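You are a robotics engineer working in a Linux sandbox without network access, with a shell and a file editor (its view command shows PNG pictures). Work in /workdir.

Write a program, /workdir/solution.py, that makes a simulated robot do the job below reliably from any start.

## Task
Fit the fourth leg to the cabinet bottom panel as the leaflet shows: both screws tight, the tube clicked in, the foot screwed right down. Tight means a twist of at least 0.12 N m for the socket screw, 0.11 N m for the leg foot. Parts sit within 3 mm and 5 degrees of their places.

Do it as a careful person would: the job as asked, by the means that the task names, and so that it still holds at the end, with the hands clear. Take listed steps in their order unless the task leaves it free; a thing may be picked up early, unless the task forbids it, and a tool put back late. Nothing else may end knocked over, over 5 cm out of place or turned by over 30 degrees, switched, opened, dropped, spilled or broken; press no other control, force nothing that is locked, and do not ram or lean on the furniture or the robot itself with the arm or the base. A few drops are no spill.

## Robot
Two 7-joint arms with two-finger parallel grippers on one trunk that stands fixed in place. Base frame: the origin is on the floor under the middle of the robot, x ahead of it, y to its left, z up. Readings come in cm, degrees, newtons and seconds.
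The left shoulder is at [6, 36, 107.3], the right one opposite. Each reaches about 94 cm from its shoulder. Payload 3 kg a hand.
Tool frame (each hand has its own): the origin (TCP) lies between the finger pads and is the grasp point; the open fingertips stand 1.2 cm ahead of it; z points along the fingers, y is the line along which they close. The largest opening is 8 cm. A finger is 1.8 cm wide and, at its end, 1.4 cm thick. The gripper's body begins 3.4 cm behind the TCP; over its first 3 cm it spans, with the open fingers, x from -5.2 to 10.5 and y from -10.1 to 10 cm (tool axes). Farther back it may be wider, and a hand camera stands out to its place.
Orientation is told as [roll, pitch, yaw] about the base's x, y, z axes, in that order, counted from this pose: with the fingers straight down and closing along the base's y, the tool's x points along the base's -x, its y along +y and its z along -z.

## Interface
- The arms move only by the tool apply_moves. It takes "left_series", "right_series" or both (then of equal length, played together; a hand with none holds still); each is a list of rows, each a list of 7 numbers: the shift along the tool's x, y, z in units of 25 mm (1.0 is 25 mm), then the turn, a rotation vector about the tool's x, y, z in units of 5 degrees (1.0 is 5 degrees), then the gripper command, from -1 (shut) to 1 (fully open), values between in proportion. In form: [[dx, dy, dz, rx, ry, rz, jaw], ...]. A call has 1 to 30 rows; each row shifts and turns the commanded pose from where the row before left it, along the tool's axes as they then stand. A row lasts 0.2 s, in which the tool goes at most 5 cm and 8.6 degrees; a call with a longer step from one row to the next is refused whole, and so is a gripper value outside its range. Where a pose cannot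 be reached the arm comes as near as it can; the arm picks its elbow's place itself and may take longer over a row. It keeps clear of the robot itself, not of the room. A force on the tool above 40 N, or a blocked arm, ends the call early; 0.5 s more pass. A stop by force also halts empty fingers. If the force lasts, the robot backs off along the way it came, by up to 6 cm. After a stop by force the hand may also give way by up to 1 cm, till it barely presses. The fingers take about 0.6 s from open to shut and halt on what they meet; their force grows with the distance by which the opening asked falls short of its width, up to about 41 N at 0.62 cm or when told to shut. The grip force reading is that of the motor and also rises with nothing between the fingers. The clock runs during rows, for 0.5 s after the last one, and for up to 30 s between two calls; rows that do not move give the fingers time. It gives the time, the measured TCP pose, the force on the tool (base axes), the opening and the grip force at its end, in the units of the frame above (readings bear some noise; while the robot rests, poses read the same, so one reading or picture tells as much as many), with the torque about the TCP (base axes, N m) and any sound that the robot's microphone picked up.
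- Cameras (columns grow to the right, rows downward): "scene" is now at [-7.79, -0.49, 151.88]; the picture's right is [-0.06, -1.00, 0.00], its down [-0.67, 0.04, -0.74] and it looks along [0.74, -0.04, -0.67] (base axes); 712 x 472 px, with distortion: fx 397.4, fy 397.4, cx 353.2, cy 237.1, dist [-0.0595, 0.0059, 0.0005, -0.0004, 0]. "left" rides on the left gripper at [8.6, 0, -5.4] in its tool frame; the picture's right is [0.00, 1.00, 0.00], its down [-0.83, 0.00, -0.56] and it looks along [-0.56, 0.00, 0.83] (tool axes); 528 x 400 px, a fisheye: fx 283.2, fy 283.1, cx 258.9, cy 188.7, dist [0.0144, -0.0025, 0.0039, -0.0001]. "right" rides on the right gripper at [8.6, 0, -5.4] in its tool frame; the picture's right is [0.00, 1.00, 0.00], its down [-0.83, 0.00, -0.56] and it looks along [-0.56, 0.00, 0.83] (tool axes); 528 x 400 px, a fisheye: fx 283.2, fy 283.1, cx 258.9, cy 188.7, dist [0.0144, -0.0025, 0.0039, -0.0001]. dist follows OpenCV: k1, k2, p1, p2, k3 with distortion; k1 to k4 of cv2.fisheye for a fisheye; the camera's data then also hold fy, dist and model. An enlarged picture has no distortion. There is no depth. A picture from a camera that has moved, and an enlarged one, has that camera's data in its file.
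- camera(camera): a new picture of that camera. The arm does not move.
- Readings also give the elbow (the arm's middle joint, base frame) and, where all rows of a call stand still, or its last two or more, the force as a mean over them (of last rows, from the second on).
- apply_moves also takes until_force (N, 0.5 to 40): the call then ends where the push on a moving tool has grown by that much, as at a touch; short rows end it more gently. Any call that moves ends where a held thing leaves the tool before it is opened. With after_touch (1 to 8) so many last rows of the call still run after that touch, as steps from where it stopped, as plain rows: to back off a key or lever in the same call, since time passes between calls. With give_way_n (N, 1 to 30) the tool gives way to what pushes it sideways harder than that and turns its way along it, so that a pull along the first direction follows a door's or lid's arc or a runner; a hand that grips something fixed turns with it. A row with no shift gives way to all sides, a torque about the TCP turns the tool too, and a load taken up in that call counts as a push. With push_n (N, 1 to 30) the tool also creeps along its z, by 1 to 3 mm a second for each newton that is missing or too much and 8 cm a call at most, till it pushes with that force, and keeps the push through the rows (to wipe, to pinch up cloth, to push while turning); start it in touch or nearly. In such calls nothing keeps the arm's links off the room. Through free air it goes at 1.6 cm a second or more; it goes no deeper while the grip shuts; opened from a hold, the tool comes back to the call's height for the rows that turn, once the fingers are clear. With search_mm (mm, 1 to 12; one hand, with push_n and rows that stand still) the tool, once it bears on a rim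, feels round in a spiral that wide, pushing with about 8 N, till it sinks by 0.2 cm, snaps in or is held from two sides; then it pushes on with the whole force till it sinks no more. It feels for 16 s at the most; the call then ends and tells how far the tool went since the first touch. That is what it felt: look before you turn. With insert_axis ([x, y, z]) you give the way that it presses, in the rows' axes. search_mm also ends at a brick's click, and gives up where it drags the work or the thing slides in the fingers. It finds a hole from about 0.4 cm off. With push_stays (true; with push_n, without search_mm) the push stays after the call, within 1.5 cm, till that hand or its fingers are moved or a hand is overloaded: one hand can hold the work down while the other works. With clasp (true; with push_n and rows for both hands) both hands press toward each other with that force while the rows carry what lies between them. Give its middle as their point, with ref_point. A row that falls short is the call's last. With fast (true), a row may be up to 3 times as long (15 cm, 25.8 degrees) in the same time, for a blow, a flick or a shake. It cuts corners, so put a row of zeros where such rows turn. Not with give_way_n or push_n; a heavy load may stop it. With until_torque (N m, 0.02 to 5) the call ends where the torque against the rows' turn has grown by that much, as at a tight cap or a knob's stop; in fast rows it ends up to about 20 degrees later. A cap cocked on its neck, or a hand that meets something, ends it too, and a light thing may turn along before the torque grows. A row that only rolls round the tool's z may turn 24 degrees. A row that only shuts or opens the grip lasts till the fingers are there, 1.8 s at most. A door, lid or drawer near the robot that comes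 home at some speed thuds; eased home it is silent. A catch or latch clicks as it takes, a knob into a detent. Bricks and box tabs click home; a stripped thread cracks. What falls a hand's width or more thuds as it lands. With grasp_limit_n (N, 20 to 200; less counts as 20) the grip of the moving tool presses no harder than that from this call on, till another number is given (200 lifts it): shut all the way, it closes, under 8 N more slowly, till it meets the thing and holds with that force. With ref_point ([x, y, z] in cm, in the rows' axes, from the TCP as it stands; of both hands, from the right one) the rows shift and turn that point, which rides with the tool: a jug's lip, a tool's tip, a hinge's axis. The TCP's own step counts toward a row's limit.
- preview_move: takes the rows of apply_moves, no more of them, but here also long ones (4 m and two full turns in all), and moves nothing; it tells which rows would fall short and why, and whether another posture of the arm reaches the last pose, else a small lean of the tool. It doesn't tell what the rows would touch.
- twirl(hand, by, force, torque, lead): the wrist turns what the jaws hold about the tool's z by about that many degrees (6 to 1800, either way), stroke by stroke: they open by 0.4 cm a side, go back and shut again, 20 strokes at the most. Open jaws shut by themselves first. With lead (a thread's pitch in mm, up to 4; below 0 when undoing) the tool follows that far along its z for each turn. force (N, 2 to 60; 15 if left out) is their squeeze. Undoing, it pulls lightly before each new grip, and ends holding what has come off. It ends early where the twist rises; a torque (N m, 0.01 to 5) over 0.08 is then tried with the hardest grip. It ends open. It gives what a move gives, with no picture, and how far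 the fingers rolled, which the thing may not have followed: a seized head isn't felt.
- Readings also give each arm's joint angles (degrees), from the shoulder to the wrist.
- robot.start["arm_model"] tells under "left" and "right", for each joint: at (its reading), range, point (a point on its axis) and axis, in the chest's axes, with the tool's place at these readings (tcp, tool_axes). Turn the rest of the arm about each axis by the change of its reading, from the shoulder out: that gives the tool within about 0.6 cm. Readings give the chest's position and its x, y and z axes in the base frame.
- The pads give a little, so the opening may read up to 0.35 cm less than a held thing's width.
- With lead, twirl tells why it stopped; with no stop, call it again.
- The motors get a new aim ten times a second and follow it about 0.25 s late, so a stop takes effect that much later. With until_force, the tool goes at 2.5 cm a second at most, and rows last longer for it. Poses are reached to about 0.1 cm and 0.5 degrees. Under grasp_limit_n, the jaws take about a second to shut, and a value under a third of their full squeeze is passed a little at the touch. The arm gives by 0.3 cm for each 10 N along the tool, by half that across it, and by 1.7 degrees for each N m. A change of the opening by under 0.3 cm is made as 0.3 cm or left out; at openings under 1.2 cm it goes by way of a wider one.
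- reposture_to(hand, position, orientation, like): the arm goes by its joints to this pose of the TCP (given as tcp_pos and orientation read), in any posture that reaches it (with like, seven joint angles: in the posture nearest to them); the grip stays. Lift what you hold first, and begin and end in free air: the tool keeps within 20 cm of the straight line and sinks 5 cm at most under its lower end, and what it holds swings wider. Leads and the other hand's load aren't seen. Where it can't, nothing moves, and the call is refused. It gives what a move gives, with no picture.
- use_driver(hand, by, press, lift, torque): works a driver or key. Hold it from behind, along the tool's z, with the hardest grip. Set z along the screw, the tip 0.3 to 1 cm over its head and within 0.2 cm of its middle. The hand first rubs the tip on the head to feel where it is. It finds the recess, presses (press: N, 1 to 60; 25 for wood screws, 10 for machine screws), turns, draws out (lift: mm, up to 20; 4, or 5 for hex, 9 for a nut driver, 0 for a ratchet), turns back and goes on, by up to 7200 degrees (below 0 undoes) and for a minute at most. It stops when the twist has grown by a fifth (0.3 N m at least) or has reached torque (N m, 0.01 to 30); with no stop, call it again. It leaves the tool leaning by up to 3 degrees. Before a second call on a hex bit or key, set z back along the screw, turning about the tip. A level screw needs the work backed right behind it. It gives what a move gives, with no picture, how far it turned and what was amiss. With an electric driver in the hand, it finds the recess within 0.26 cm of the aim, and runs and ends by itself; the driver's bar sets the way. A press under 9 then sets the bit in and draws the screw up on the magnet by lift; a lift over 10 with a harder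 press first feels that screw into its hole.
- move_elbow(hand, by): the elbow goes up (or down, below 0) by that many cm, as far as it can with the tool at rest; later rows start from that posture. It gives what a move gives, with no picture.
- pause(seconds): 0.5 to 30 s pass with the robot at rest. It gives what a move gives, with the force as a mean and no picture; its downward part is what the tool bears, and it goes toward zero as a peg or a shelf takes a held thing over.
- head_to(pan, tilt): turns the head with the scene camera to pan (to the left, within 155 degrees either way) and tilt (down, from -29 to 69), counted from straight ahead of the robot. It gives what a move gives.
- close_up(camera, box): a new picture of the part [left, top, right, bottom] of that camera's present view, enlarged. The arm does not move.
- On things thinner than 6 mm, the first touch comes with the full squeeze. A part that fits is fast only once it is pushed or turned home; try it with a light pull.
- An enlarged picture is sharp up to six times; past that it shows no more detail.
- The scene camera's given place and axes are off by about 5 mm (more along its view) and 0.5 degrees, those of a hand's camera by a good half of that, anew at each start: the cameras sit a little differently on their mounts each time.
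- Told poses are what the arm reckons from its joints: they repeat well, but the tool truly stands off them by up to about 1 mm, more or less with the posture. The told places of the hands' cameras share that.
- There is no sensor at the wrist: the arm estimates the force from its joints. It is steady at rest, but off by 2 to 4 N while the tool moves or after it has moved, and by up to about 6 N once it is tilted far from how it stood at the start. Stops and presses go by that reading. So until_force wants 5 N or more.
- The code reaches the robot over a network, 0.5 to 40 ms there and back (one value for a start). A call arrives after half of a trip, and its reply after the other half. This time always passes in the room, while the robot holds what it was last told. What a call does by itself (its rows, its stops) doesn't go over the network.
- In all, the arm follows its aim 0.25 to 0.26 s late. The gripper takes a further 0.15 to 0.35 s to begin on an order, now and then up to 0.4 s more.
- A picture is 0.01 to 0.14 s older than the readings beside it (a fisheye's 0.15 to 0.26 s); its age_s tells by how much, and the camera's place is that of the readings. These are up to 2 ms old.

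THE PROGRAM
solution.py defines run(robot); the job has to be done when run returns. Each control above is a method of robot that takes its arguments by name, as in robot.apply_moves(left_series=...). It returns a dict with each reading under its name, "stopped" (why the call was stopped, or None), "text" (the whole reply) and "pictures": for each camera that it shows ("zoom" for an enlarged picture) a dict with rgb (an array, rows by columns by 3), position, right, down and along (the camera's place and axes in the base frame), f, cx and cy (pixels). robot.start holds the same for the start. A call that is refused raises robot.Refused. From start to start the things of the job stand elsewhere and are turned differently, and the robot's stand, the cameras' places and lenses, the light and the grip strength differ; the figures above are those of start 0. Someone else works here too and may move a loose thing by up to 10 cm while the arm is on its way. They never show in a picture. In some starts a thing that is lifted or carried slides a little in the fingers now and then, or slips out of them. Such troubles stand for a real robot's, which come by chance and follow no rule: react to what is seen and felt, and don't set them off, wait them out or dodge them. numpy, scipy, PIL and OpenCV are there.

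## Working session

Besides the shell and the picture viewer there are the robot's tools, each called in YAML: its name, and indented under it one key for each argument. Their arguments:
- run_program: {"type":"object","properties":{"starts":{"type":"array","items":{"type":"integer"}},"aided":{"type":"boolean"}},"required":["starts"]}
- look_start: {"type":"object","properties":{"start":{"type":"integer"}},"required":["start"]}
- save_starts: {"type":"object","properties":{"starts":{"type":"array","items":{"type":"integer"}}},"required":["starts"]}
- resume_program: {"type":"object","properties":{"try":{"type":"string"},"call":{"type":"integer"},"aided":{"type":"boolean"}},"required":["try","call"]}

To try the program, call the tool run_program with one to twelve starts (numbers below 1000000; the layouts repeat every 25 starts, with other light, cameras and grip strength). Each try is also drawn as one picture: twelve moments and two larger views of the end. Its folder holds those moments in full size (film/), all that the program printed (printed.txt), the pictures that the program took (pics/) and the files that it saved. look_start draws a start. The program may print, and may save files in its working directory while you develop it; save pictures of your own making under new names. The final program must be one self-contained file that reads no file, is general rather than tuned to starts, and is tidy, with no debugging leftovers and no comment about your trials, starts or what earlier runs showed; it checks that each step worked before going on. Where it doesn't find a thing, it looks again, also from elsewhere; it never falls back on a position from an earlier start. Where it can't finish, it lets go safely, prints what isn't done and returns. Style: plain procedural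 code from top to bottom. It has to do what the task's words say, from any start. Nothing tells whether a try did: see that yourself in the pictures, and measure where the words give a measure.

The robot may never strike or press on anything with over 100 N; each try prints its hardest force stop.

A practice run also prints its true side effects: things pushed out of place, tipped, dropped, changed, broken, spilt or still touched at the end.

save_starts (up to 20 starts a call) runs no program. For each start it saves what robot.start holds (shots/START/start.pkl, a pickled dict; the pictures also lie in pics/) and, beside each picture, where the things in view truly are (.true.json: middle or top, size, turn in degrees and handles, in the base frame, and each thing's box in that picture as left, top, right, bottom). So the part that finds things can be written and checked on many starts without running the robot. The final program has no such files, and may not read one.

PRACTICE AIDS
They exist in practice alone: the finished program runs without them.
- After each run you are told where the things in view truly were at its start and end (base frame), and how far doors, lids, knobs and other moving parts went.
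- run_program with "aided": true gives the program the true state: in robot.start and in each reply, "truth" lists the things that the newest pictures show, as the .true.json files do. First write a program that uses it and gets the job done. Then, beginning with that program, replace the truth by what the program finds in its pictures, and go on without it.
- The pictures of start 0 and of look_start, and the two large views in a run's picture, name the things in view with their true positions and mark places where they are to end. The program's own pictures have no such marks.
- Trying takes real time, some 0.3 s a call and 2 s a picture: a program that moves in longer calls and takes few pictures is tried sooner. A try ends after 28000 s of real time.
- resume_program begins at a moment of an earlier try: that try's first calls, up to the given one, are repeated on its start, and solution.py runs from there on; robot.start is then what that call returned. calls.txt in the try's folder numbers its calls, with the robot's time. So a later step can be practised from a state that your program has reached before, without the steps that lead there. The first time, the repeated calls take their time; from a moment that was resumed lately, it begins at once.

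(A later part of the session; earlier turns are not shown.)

```bash
cd /workdir && wc -l src/*.py && cat src/a_shapes.py src/b_vision.py
```

```text
  200 src/a_shapes.py
  366 src/b_vision.py
  273 src/c_motion.py
  327 src/d_looking.py
  319 src/e_handling.py
  369 src/f_job.py
 1854 total
"""Fit the fourth levelling leg to the cabinet bottom panel.

The left hand assembles: socket, two screws, tube, foot. The right hand fetches what the
left one cannot reach. Things are found by fitting their shapes to the pictures.
Lengths are in cm and angles in degrees; a pose is a 4 x 4 matrix in the base frame.
"""
import functools
import heapq
import itertools

import cv2
import numpy as np
from scipy.optimize import least_squares, minimize
from scipy.spatial.transform import Rotation

# ---------------------------------------------------------------- poses

X, Y, Z = np.eye(3)
inv = np.linalg.inv
norm = np.linalg.norm


def unit(vector):
    return np.asarray(vector, float) / max(norm(vector), 1e-9)


def shift(x=0.0, y=0.0, z=0.0):
    pose = np.eye(4)
    pose[:3, 3] = x, y, z
    return pose


def turn(axis, angle=1.0):
    """Turn about the axis by the angle times the axis' length."""
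    pose = np.eye(4)
    pose[:3, :3] = cv2.Rodrigues(np.radians(angle) * np.asarray(axis, float))[0]
    return pose


def turn_vector(pose):
    return np.degrees(Rotation.from_matrix(pose[:3, :3]).as_rotvec())


def swing(source, target):
    """The smallest turn that takes one direction to another."""
    return turn(unit(np.cross(source, target)), angle_between(source, target))


def angle_between(a, b):
    return np.degrees(np.arctan2(norm(np.cross(a, b)), np.dot(a, b)))


def apply(pose, points):
    return np.asarray(points) @ pose[:3, :3].T + pose[:3, 3]


def about(point, motion):
    """The motion, taken about the given point instead of the origin."""
    return shift(*point) @ motion @ shift(*-np.asarray(point))


def heading(vector):
    return np.degrees(np.arctan2(vector[1], vector[0]))


def wrap(angle, period=360):
    return (angle + period / 2) % period - period / 2


def distance(a, b):
    return norm(a[:3, 3] - b[:3, 3])


def turn_between(a, b):
    return norm(turn_vector(inv(a) @ b))


def grid(x_range, y_range, step):
    return np.mgrid[x_range[0]:x_range[1]:step, y_range[0]:y_range[1]:step].reshape(2, -1).T


# ---------------------------------------------------------------- shapes

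TABLE = 74.0
PANEL_TOP = 1.9
SEAT = shift(12.2, -8.75, PANEL_TOP)          # the free socket's place on the panel
FITTED = [(-12.2, -8.75), (-12.2, 8.75), (12.2, 8.75)]
PEG_HOLES = [(0, -1.2, 0), (0, 1.2, 0)]
SCREW_HOLES = [(-3.3, 0, 0), (3.3, 0, 0)]
SCREW_STANDS = [(-2.5, 0, 2.2), (2.5, 0, 2.2)]  # where the screws' tips are in their block
PEG, PLATE, BOSS = 0.9, 0.5, 2.6              # heights of the socket, from the underside of its plate
TUBE_LENGTH, FOOT_HEIGHT, SCREW_LENGTH, DRIVER_LENGTH = 7.5, 4.1, 2.1, 22.0
THREAD_LENGTH = 1.8
TUBE_TOP = PLATE + TUBE_LENGTH                # heights of a fitted leg over the panel
LEG_HEIGHT = TUBE_TOP + FOOT_HEIGHT - THREAD_LENGTH


def slab(colour, length, width, bottom, top, corner=0.0, x=0.0, y=0.0):
    """A box with rounded upright edges, with points on its edges and points inside it."""
    middle = np.array([x, y, (bottom + top) / 2])
    half = np.array([length, width, top - bottom]) / 2
    rim = []
    for quarter, signs in enumerate(((1, 1), (-1, 1), (-1, -1), (1, -1))):
        for angle in np.linspace(0, np.pi / 2, 7 if corner else 1) + quarter * np.pi / 2:
            rim.append((half[:2] - corner) * signs + corner * np.array([np.cos(angle), np.sin(angle)]))
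    edges = np.array([(*point, z) for point in rim for z in (-half[2], half[2])])
    steps = [np.linspace(-1, 1, int(min(2 + size / 1.5, 7))) * max(size - 0.25 - 0.3 * corner, 0) for size in half]
    inner = np.unique(list(itertools.product(*steps)), axis=0)
    return dict(colour=colour, middle=middle, half=half, corner=corner, outline=edges + middle, inner=inner + middle)


def rod(colour, diameter, bottom, top, x=0.0, y=0.0):
    return slab(colour, diameter, diameter, bottom, top, diameter / 2, x, y)


def board(side, face, length, width, height):
    return [slab(side, length, width, 0, height), slab(face, length, width, height - 0.01, height)]


def leg(x=0.0, y=0.0, z=0.0):
    """Plate, boss, tube and foot of a fitted leg."""
    return [slab('black', 8.8, 4.8, z, z + PLATE, 0.8, x, y), rod('black', 4.1, z + PLATE, z + BOSS, x, y),
            rod('any', 3.4, z + BOSS, z + TUBE_TOP, x, y), rod('black', 5.1, z + LEG_HEIGHT - 1.2, z + LEG_HEIGHT, x, y)]


# Each thing is a list of parts, stacked along its z. The socket's origin is under its
# plate, the driver's and the screw's at the tip, the foot's at the end of its stud. The tube's
# origin is its middle, and its z points to the countersunk end, which takes the foot.
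SHAPES = {
    'panel': board('any', 'white', 37, 28, PANEL_TOP) + [part for x, y in FITTED for part in leg(x, y, PANEL_TOP)],
    'driver': [rod('any', 0.6, 0, 8), rod('any', 3.0, 8, 11), slab('red', 4.1, 4.1, 11.1, DRIVER_LENGTH - 0.2, 0.7)],
    'tool block': board('wood', 'lit wood', 10.5, 7, 7),
    'parts block': board('wood', 'lit wood', 22, 6, 3),
    'screw block': board('wood', 'lit wood', 10, 5, 3),
    'screwdriver': [rod('any', 0.6, -15.7, -4.7), rod('orange', 2.5, -5.3, -3.3),
                    rod('orange', 2.9, 3.1, 4.7), rod('black', 3.1, -3.3, 3.1)],
    'socket': leg()[:2],
    'foot': [rod('black', 2.1, 0, THREAD_LENGTH), rod('black', 2.9, THREAD_LENGTH, 2.9),
             rod('black', 5.1, 2.9, FOOT_HEIGHT)],
    'tube': [rod('grey', 3.4, -TUBE_LENGTH / 2, TUBE_LENGTH / 2)],
    'screw': [rod('steel', 0.38, 0, 0.15), rod('steel', 0.57, 0.15, 1.6),
              rod('steel', 1.05, 1.6, 1.95), rod('steel', 0.87, 1.95, SCREW_LENGTH)],
}

# The end of the driver, with its point.
BIT = [rod('any', 0.55, 0.8, 2.5), rod('any', 0.65, 2.5, 4.0)]
BIT[0]['outline'] = np.vstack([BIT[0]['outline'], (0, 0, 0)])

# The edges, as radius and depth, that show on the tube's two ends.
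COUNTERSUNK_END = [(1.7, 0), (1.28, 0), (1.175, 0.12)]
CHAMFERED_END = [(1.6, 0), (1.175, 0)]

# The ways in which each thing rests on a level top, before it is turned about the upright and shifted.
LEVEL = np.eye(4)
STANCES = {
    'panel': [LEVEL],
    'driver': [shift(z=0.6)],
    'tool block': [LEVEL],
    'parts block': [LEVEL],
    'screw block': [LEVEL],
    'screwdriver': [shift(z=1.5) @ turn(Y, 90)],
    'socket': [shift(z=0.95) @ turn(Y, 12.5)],
    'foot': [LEVEL, shift(x=-2, z=0.85) @ turn(Y, 60), shift(z=FOOT_HEIGHT) @ turn(Y, 180)],
    'tube': [shift(z=1.7) @ turn(Y, 90), shift(z=TUBE_LENGTH / 2)],
}


def outline(parts, pose=LEVEL):
    return apply(pose, np.vstack([part['outline'] for part in parts]))


def middle(parts, pose=LEVEL):
    points = outline(parts)
    return apply(pose, (points.min(0) + points.max(0)) / 2)


def skin(parts, step=1.7):
    """Points spread over the parts' surfaces."""
    points = []
    for part in parts:
        half, corner = part['half'], part['corner']
        box = np.array(list(itertools.product(*[np.linspace(-size, size, int(2 * size / step) + 2) for size in half])))
        box = box[np.isclose(np.abs(box), half).any(1)]
        core = np.clip(box[:, :2], corner - half[:2], half[:2] - corner)
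        beyond = box[:, :2] - core
        box[:, :2] = core + beyond * corner / np.maximum(norm(beyond, axis=1, keepdims=True), corner + 1e-9)
        points.append(box + part['middle'])
    return np.vstack(points)


def gaps(points, parts, pose):
    """Each point's distance from the parts; below zero inside them."""
    local = apply(inv(pose), points)[:, None]
    corners = np.array([part['corner'] for part in parts])
    out = np.abs(local - [part['middle'] for part in parts]) - [part['half'] for part in parts]
    x, y, z = out[..., 0] + corners, out[..., 1] + corners, out[..., 2]
    side = np.hypot(np.maximum(x, 0), np.maximum(y, 0)) + np.minimum(np.maximum(x, y), 0) - corners
    return (np.hypot(np.maximum(side, 0), np.maximum(z, 0)) + np.minimum(np.maximum(side, z), 0)).min(1)


# ---------------------------------------------------------------- pictures

def camera_pose(picture):
    pose = shift(*picture['position'])
    pose[:3, :3] = Rotation.from_matrix(np.transpose([picture[key] for key in ('right', 'down', 'along')])).as_matrix()
    return pose


def project(view, points):
    local = (np.asarray(points) - view['pose'][:3, 3]) @ view['pose'][:3, :3]
    return local[..., :2] / np.maximum(local[..., 2:], 0.5) * view['f'] + view['centre']


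def back_project(view, pixels, height):
    """The points at that height which show at the pixels."""
    flat = (np.atleast_2d(pixels) - view['centre']) / view['f']
    rays = np.c_[flat, np.ones(len(flat))] @ view['pose'][:3, :3].T
    eye = view['pose'][:3, 3]
    return eye + rays * ((height - eye[2]) / np.minimum(rays[:, 2:], -1e-3))


def in_picture(view, points, border=0):
    pixels = project(view, points)
    return np.all((pixels >= border) & (pixels < np.array(view['light'].shape[::-1]) - 1 - border), axis=-1)


def make_view(picture):
    """An enlarged picture with its camera: grey values, and logarithms of brightness and of two colour ratios."""
    rgb = cv2.GaussianBlur(picture['rgb'].astype(np.float32), (0, 0), 1.0)
    colour = np.log(rgb + 4)
    return dict(pose=camera_pose(picture), f=picture['f'], centre=np.array([picture['cx'], picture['cy']]),
                grey=rgb.mean(2), hidden=np.zeros(rgb.shape[:2], bool),
                light=colour.mean(2), warm=colour[..., 0] - colour[..., 2], red=colour[..., 0] - colour[..., 1])


def sample(image, pixels):
    pixels = np.asarray(pixels, np.float32)
    flat = pixels.reshape(-1, pixels.shape[-2], 2)
    values = cv2.remap(np.asarray(image, np.float32), flat, None, cv2.INTER_LINEAR, borderMode=cv2.BORDER_REPLICATE)
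    return values.reshape(pixels.shape[:-1])


def pixels_per_cm(view, point):
    return view['f'] / ((point - view['pose'][:3, 3]) @ view['pose'][:3, 2])


def above(values, level, softness):
    return np.clip((values - level) / softness, -1, 1)


def colour_evidence(view):
    """For each colour, how much each pixel speaks for it (1) or against it (-1).

    Colours are judged against the blue table top, which takes out the light's strength and cast.
    """
    smooth = cv2.blur(view['warm'], (7, 7))
    lit = (view['light'] > np.median(view['light']) - 0.7) & ~view['hidden']
    blue = lit & (smooth < np.percentile(smooth[lit], 4) + 0.08)
    light, warm, red = (view[key] - np.median(view[key][blue]) for key in ('light', 'warm', 'red'))
    table = np.minimum(-above(cv2.blur(warm, (3, 3)), 0.115, 0.05), above(light, -1.3, 0.2))
    plain = np.minimum(-table, np.maximum(-above(warm, 0.52, 0.1), -above(light, -1.3, 0.2)))
    tinted = above(warm, 0.58, 0.1)
    wood = np.minimum(tinted, -above(red, 0.56, 0.06))
    evidence = {
        'white': np.minimum(plain, above(light, 0.42, 0.1)),
        'grey': np.minimum.reduce([plain, -above(light, 0.5, 0.1), np.maximum(above(light, -0.45, 0.15), 0.6)]),
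        'black': np.minimum(plain, -above(light, -0.15, 0.15)),
        'wood': np.minimum(wood, 0.7 - 0.3 * above(light, 0.1, 0.15)),
        'lit wood': np.minimum(wood, 0.5 + 0.5 * above(light, 0.1, 0.15)),
        'orange': np.minimum.reduce([tinted, above(red, 0.5, 0.05), -above(red, 1.0, 0.1)]),
        'red': above(red, 1.0, 0.15),
        'steel': np.minimum(-tinted, above(light, -0.3, 0.2)),
    }
    # Another thing may stand in front, so only bare table speaks fully against a colour.
    evidence = {key: np.maximum(value, -0.65 - 0.35 * table) for key, value in evidence.items()}
    evidence.update(any=-0.3 * table, table=table)
    return {key: value * ~view['hidden'] for key, value in evidence.items()}


def paint(view, parts, pose):
    """The picture region that the parts cover, and for each of its pixels the number of the part."""
    outlines = [project(view, apply(pose, part['outline'])) for part in parts]
    size = view['light'].shape[::-1]
    low = np.clip(np.min([points.min(0) for points in outlines], 0), 0, np.subtract(size, 1)).astype(int)
    high = np.clip(np.max([points.max(0) for points in outlines], 0) + 2, low + 1, size).astype(int)
    labels = np.zeros((high - low)[::-1], np.uint8)
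    eye = (view['pose'][:3, 3] - pose[:3, 3]) @ pose[:3, 2]
    for index in np.argsort([-abs(part['middle'][2] - eye) for part in parts]):
        hull = cv2.convexHull(np.round(np.clip(outlines[index] - low, -3e4, 3e4) * 16).astype(np.int32))
        cv2.fillConvexPoly(labels, hull, int(index) + 1, shift=4)
    return (slice(low[1], high[1]), slice(low[0], high[0])), labels


def agreement(view, evidence, parts, pose):
    """The evidence summed over the shape's picture, and the area that this picture has."""
    region, labels = paint(view, parts, pose)
    total = area = 0.0
    for number, part in enumerate(parts, 1):
        mask = (labels == number).view(np.uint8)
        count = cv2.countNonZero(mask)
        total += count * cv2.mean(evidence[part['colour']][region], mask)[0]
        area += count * (part['colour'] != 'any')
    return total, max(area, 1.0)


def silhouette(view, parts, pose, margin=0):
    region, labels = paint(view, parts, pose)
    mask = np.zeros(view['light'].shape, np.uint8)
    mask[region] = labels > 0
    return cv2.dilate(mask, np.ones((2 * margin + 1,) * 2, np.uint8)) > 0


def refine(view, evidence, parts, posed, steps, tolerance=0.02, stiffness=0.0):
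    """Fit the shape, whose pose is posed(values). Gives the pose and the share of it that agrees."""
    steps = np.array(steps, float)
    area = agreement(view, evidence, parts, posed(0 * steps))[1]

    def misfit(values):
        return stiffness * values @ values - agreement(view, evidence, parts, posed(values * steps))[0] / area

    values = 0 * steps
    for size in (1.0, 0.3):
        simplex = values + size * np.vstack([0 * steps, np.eye(len(steps))])
        values = minimize(misfit, values, method='Nelder-Mead', options=dict(
            initial_simplex=simplex, xatol=tolerance, fatol=1.0, maxfev=60 * len(steps))).x
    total, area = agreement(view, evidence, parts, posed(values * steps))
    return posed(values * steps), total / area


def slid(pose):
    """The poses that a thing takes when it is shifted and turned on a level top."""
    return lambda values: shift(*values[:2]) @ about(pose[:3, 3], turn(Z, values[2])) @ pose


def refine_standing(view, evidence, name, pose):
    extent = np.ptp(outline(SHAPES[name], pose), axis=0)[:2].max()
    return refine(view, evidence, SHAPES[name], slid(pose), (0.8, 0.8, 100 / extent), tolerance=0.05)


def search(view, evidence, name, rests):
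    """Try the thing in all headings, for each stance at its spots, and refine the best tries."""
    parts = [part for part in SHAPES[name] if part['colour'] != 'any']
    main = max(parts, key=lambda part: len(part['inner']))
    limit = np.array(view['light'].shape[::-1]) - 1

    def votes(part, pose, spots):
        pixels = project(view, spots[:, None] + apply(pose, part['inner']))
        inside = np.all((pixels >= 0) & (pixels <= limit), axis=-1)
        pixels = np.clip(pixels, 0, limit).astype(int)
        return evidence[part['colour']][pixels[..., 1], pixels[..., 0]] * inside

    fits = []
    for stance, spots in rests:
        spots = spots[np.mean(votes(main, stance, spots) > 0, axis=1) > 0.15]
        tries = []
        for yaw in range(0, 360, 12) if len(spots) else ():
            pose = turn(Z, yaw) @ stance
            scores = np.hstack([votes(part, pose, spots) for part in parts]).mean(1)
            tries.append((scores.max(), shift(*spots[scores.argmax()]) @ pose))
        chosen = []
        for _, pose in sorted(tries, key=lambda item: -item[0]):
            if len(chosen) < 3 and all(distance(pose, other) > 3 or turn_between(pose, other) > 40 for other in chosen):
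                chosen.append(pose)
        fits += [refine_standing(view, evidence, name, pose) for pose in chosen]
    return max(fits, default=(None, -1.0), key=lambda fit: agreement(view, evidence, SHAPES[name], fit[0])[0])


def explain(view, evidence, name, pose):
    """Take the pixels that a thing accounts for out of the evidence for other things."""
    for colour in {part['colour'] for part in SHAPES[name]} - {'white'}:
        mask = silhouette(view, [part for part in SHAPES[name] if part['colour'] == colour], pose, 2)
        for key in ('wood', 'lit wood') if 'wood' in colour else ('grey', 'black', 'orange'):
            evidence[key][mask] = np.minimum(evidence[key][mask], -0.2)


def rim_points(view, parts, pose):
    """Points on the shape's visible outline, in its own frame, and the outward way at each in the picture."""
    points, normals = [], []
    for part in parts:
        pixels = project(view, apply(pose, part['outline']))
        ring = cv2.convexHull(pixels.astype(np.float32), returnPoints=False).ravel()
        for start, end in zip(ring, np.roll(ring, -1)):
            edge = pixels[end] - pixels[start]
            count = int(norm(edge) / 6 + 0.7)
            for share in (np.arange(count) + 0.5) / max(count, 1):
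                points.append(part['outline'][start] * (1 - share) + part['outline'][end] * share)
                normals.append(unit([edge[1], -edge[0]]))
    points, normals = np.array(points), np.array(normals)
    covered = silhouette(view, parts, pose) | view['hidden']
    beside = project(view, apply(pose, points)) + 3 * normals
    visible = in_picture(view, apply(pose, points), 8) & (sample(covered, beside) < 0.5)
    return points[visible], normals[visible]


def fit_outline(view, parts, posed, spreads, reaches=(0.6, 0.25, 0.1)):
    """Fit a shape's outline to the edges of something dark on a light ground.

    The pose is posed(values), and the values are expected within their spreads. One more value is the
    width by which all edges seem to lie too far out. Gives the pose and the share of the outline that is on an edge.
    """
    spreads = np.r_[spreads, 0.03]
    values = np.zeros(len(spreads))
    scale = pixels_per_cm(view, middle(parts, posed(values)))
    for reach in reaches:
        points, normals = rim_points(view, parts, posed(values))
        if len(points) < 12:
            return posed(values), 0.0
        pixels = project(view, apply(posed(values), points))
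        offsets = np.arange(-int(reach * scale) - 2, int(reach * scale) + 3)
        slopes = np.gradient(sample(view['grey'], pixels[:, None] + offsets[:, None] * normals[:, None]), axis=1)
        peaks = np.maximum(slopes - 0.7 * slopes.max(1, keepdims=True), 0)
        peaks *= np.abs(offsets - offsets[slopes.argmax(1), None]) < 5
        edges = pixels + normals * (peaks @ offsets / (peaks.sum(1) + 1e-6))[:, None]
        strong = slopes.max(1) > max(0.25 * np.percentile(slopes.max(1), 80), 1.0)

        def misses(values):
            return np.sum((project(view, apply(posed(values), points)) - edges) * normals, axis=1)[strong] / scale + values[-1]

        def residuals(values):
            bounded = np.arctan(misses(values) / (0.15 * reach)) * 0.15 * reach
            return np.r_[bounded / (0.004 * np.sqrt(len(points))), values / spreads]

        values = least_squares(residuals, values, x_scale=spreads).x
    return posed(values), np.sum(np.abs(misses(values)) < 0.04) / len(points)


def find_tip(view, pose):
    """Lay the outline of the driver's bit on its faint edges. Gives the tip's place and the mean contrast."""
    points, normals = rim_points(view, BIT, pose)
    shifts = grid((-1.6, 1.6), (-1.6, 1.6), 0.02) * pixels_per_cm(view, pose[:3, 3])
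    spots = project(view, apply(pose, points)) + shifts[:, None]
    contrast = sample(view['light'], spots + 3 * normals) - sample(view['light'], spots - 3 * normals)
    contrast = np.clip(contrast, -0.1, 0.1).mean(1)
    return back_project(view, project(view, pose[:3, 3]) + shifts[contrast.argmax()], pose[2, 3])[0], contrast.max()


def fit_tube_end(view, end, rings):
    """Lay the tube's flanks and the rings (radius, depth) of one end on the picture's edges. Gives their mean contrast."""
    eye = apply(inv(end), view['pose'][:3, 3])
    facing = np.arctan2(eye[1], eye[0])
    points, ways = [], []
    for (radius, depth), angle in itertools.product(rings, np.radians(np.arange(0, 360, 6))):
        if not depth or np.cos(angle) < -0.3:
            points.append([radius * np.cos(facing + angle), radius * np.sin(facing + angle), -depth])
            ways.append([-np.sin(facing + angle), np.cos(facing + angle), 0])
    for side, depth in itertools.product((-1, 1), np.arange(0.3, 2.3, 0.07)):
        angle = facing + side * np.arccos(min(1.7 / norm(eye[:2]), 1))
        points.append([1.7 * np.cos(angle), 1.7 * np.sin(angle), -depth])
        ways.append(Z)
    along = project(view, apply(end, np.add(points, 0.01 * np.array(ways)))) - project(view, apply(end, points))
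    normals = along[:, ::-1] * [1, -1] / norm(along, axis=1, keepdims=True)
    scale = pixels_per_cm(view, end[:3, 3])

    def contrast(images, pixels, reach):
        light, warm = (sample(image, pixels + reach * normals) - sample(image, pixels - reach * normals) for image in images)
        return np.tanh(np.hypot(light, 2 * warm) / 0.15).mean(-1)

    def pixels(values):
        return project(view, apply(shift(*view['pose'][:3, :3] @ values[:3]) @ end @ turn([*values[3:], 0], 10), points))

    values, best = np.zeros(5), 0.0
    for reach in (0.06, 0.035, 0.02):
        images = [cv2.GaussianBlur(view[key], (0, 0), 0.6 * reach * scale) for key in ('light', 'warm')]
        if not best:
            shifts = grid((-1.3, 1.3), (-1.3, 1.3), 0.04)
            values[:2] = shifts[contrast(images, pixels(values) + scale * shifts[:, None], reach * scale).argmax()]
        simplex = values + reach * np.vstack([np.zeros(5), np.diag([1, 1, 6, 3, 3])])
        fit = minimize(lambda values: -contrast(images, pixels(values), reach * scale), values,
                       method='Nelder-Mead', options=dict(initial_simplex=simplex, xatol=0.003, fatol=1.0))
        values, best = fit.x, -fit.fun
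    return best


def find_holes(view, expected):
    """The seat's pose and the pixels of its four holes, or None. The pose is headed like the expected one."""
    height = expected[2, 3]
    size = int(1.8 * pixels_per_cm(view, expected[:3, 3])) | 1
    white = cv2.morphologyEx(view['grey'], cv2.MORPH_CLOSE, np.ones((size, size), np.uint8))
    dark = (view['grey'] < 0.65 * white) & (white > 0.5 * white.max()) & ~view['hidden']
    pegs, pilots = [], []
    for contour in cv2.findContours(dark.astype(np.uint8), cv2.RETR_LIST, cv2.CHAIN_APPROX_NONE)[0]:
        rim = back_project(view, contour[:, 0], height)
        moments = cv2.moments(rim[:, :2].astype(np.float32))
        diameter = 2 * np.sqrt(moments['m00'] / np.pi)
        if 0.35 < diameter < 1.35:
            centre = np.array([moments['m10'] / moments['m00'], moments['m01'] / moments['m00'], height])
            if norm(rim - centre, axis=1).max() < 0.65 * diameter:
                (pegs if diameter > 0.8 else pilots).append(centre)
    for pair, ends in itertools.product(itertools.permutations(pegs, 2), itertools.permutations(pilots, 2)):
        holes = np.array(pair + ends)
        seat = shift(*holes.mean(0)) @ turn(Z, heading(ends[1] - ends[0]))
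        if turn_between(seat, expected) < 90 and np.abs(apply(seat, PEG_HOLES + SCREW_HOLES) - holes).max() < 0.25:
            return seat, project(view, holes)
    return None


# ---------------------------------------------------------------- what is where

PLACES = {}                                   # pose of each loose thing that no hand holds
HELD = {}                                     # hand: name of the thing and its pose in the tool frame
HOMES = {}                                    # where the things belong that have to go back
DONE = []                                     # the finished parts of the job
EDGES = {}                                    # the table top's near, right and left edge
BACK_EDGE = 101.0                             # the leaflet stands behind this
SEARCH_ORDER = [['panel'], ['driver'], ['tool block'], ['parts block'], ['screw block'],
                ['socket'], ['screwdriver'], ['foot', 'tube']]
THINGS = sum(SEARCH_ORDER, [])


def seat():
    return PLACES['panel'] @ SEAT


def on_table(points, margin):
    x, y = np.asarray(points)[..., 0], np.asarray(points)[..., 1]
    return ((x > EDGES['near'] + margin) & (x < BACK_EDGE)
            & (y > EDGES['right'] + margin) & (y < EDGES['left'] - margin))


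def table_evidence(view):
    """Colour evidence without the floor, the walls and the leaflet."""
    evidence = colour_evidence(view)
    rows, columns = np.indices(view['light'].shape)
    ground = back_project(view, np.c_[columns.ravel(), rows.ravel()], TABLE)
    if not EDGES:
        bare = cv2.erode(evidence['table'], np.ones((5, 5))).ravel() > 0.5
        (near, right, _), (_, left, _) = np.percentile(ground[bare], (0.1, 99.9), axis=0)
        EDGES.update(near=near, right=right, left=left)
    outside = ~on_table(ground, -1.0).reshape(rows.shape)
    for key in ('white', 'grey', 'black', 'wood', 'lit wood', 'orange'):
        evidence[key][outside] = np.minimum(evidence[key][outside], -0.2)
    return evidence


def possible_rests(name, near, radius):
    """The stances in which the thing could be, each with the spots where it could be so."""
    spots = grid((EDGES['near'], BACK_EDGE), (EDGES['right'], EDGES['left']), 1.4)
    spots = np.c_[spots, np.full(len(spots), TABLE)]
    if name == 'tool block' and 'driver' in PLACES:
        near, radius = PLACES['driver'][:3, 3], 3.5
    if near is not None:
        spots = spots[norm(spots[:, :2] - near[:2], axis=1) < radius]
    if name in ('socket', 'foot', 'tube') and 'panel' in PLACES:
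        spots[gaps(spots, SHAPES['panel'], PLACES['panel']) <= 0.01, 2] += PANEL_TOP
    if name == 'socket' and 'parts block' in PLACES:
        raised = gaps(spots, SHAPES['parts block'], PLACES['parts block'])
        return [(LEVEL, spots[raised < 1] + 3 * Z), (STANCES[name][0], spots[raised > 4])]
    return [(stance, spots) for stance in STANCES[name]]


def seek(view, evidence, names, near=None, radius=np.inf):
    """Search for things that may be taken for each other. Gives the poses that explain the picture best."""
    results = []
    for order in itertools.permutations(names):
        rest = {key: value.copy() for key, value in evidence.items()}
        found, total = {}, 0.0
        for name in order:
            pose, share = search(view, rest, name, possible_rests(name, near, radius))
            if share > 0.25:
                found[name] = pose
                total += agreement(view, rest, SHAPES[name], pose)[0]
                explain(view, rest, name, pose)
        results.append((total, found))
    return max(results, key=lambda result: result[0])[1]
```

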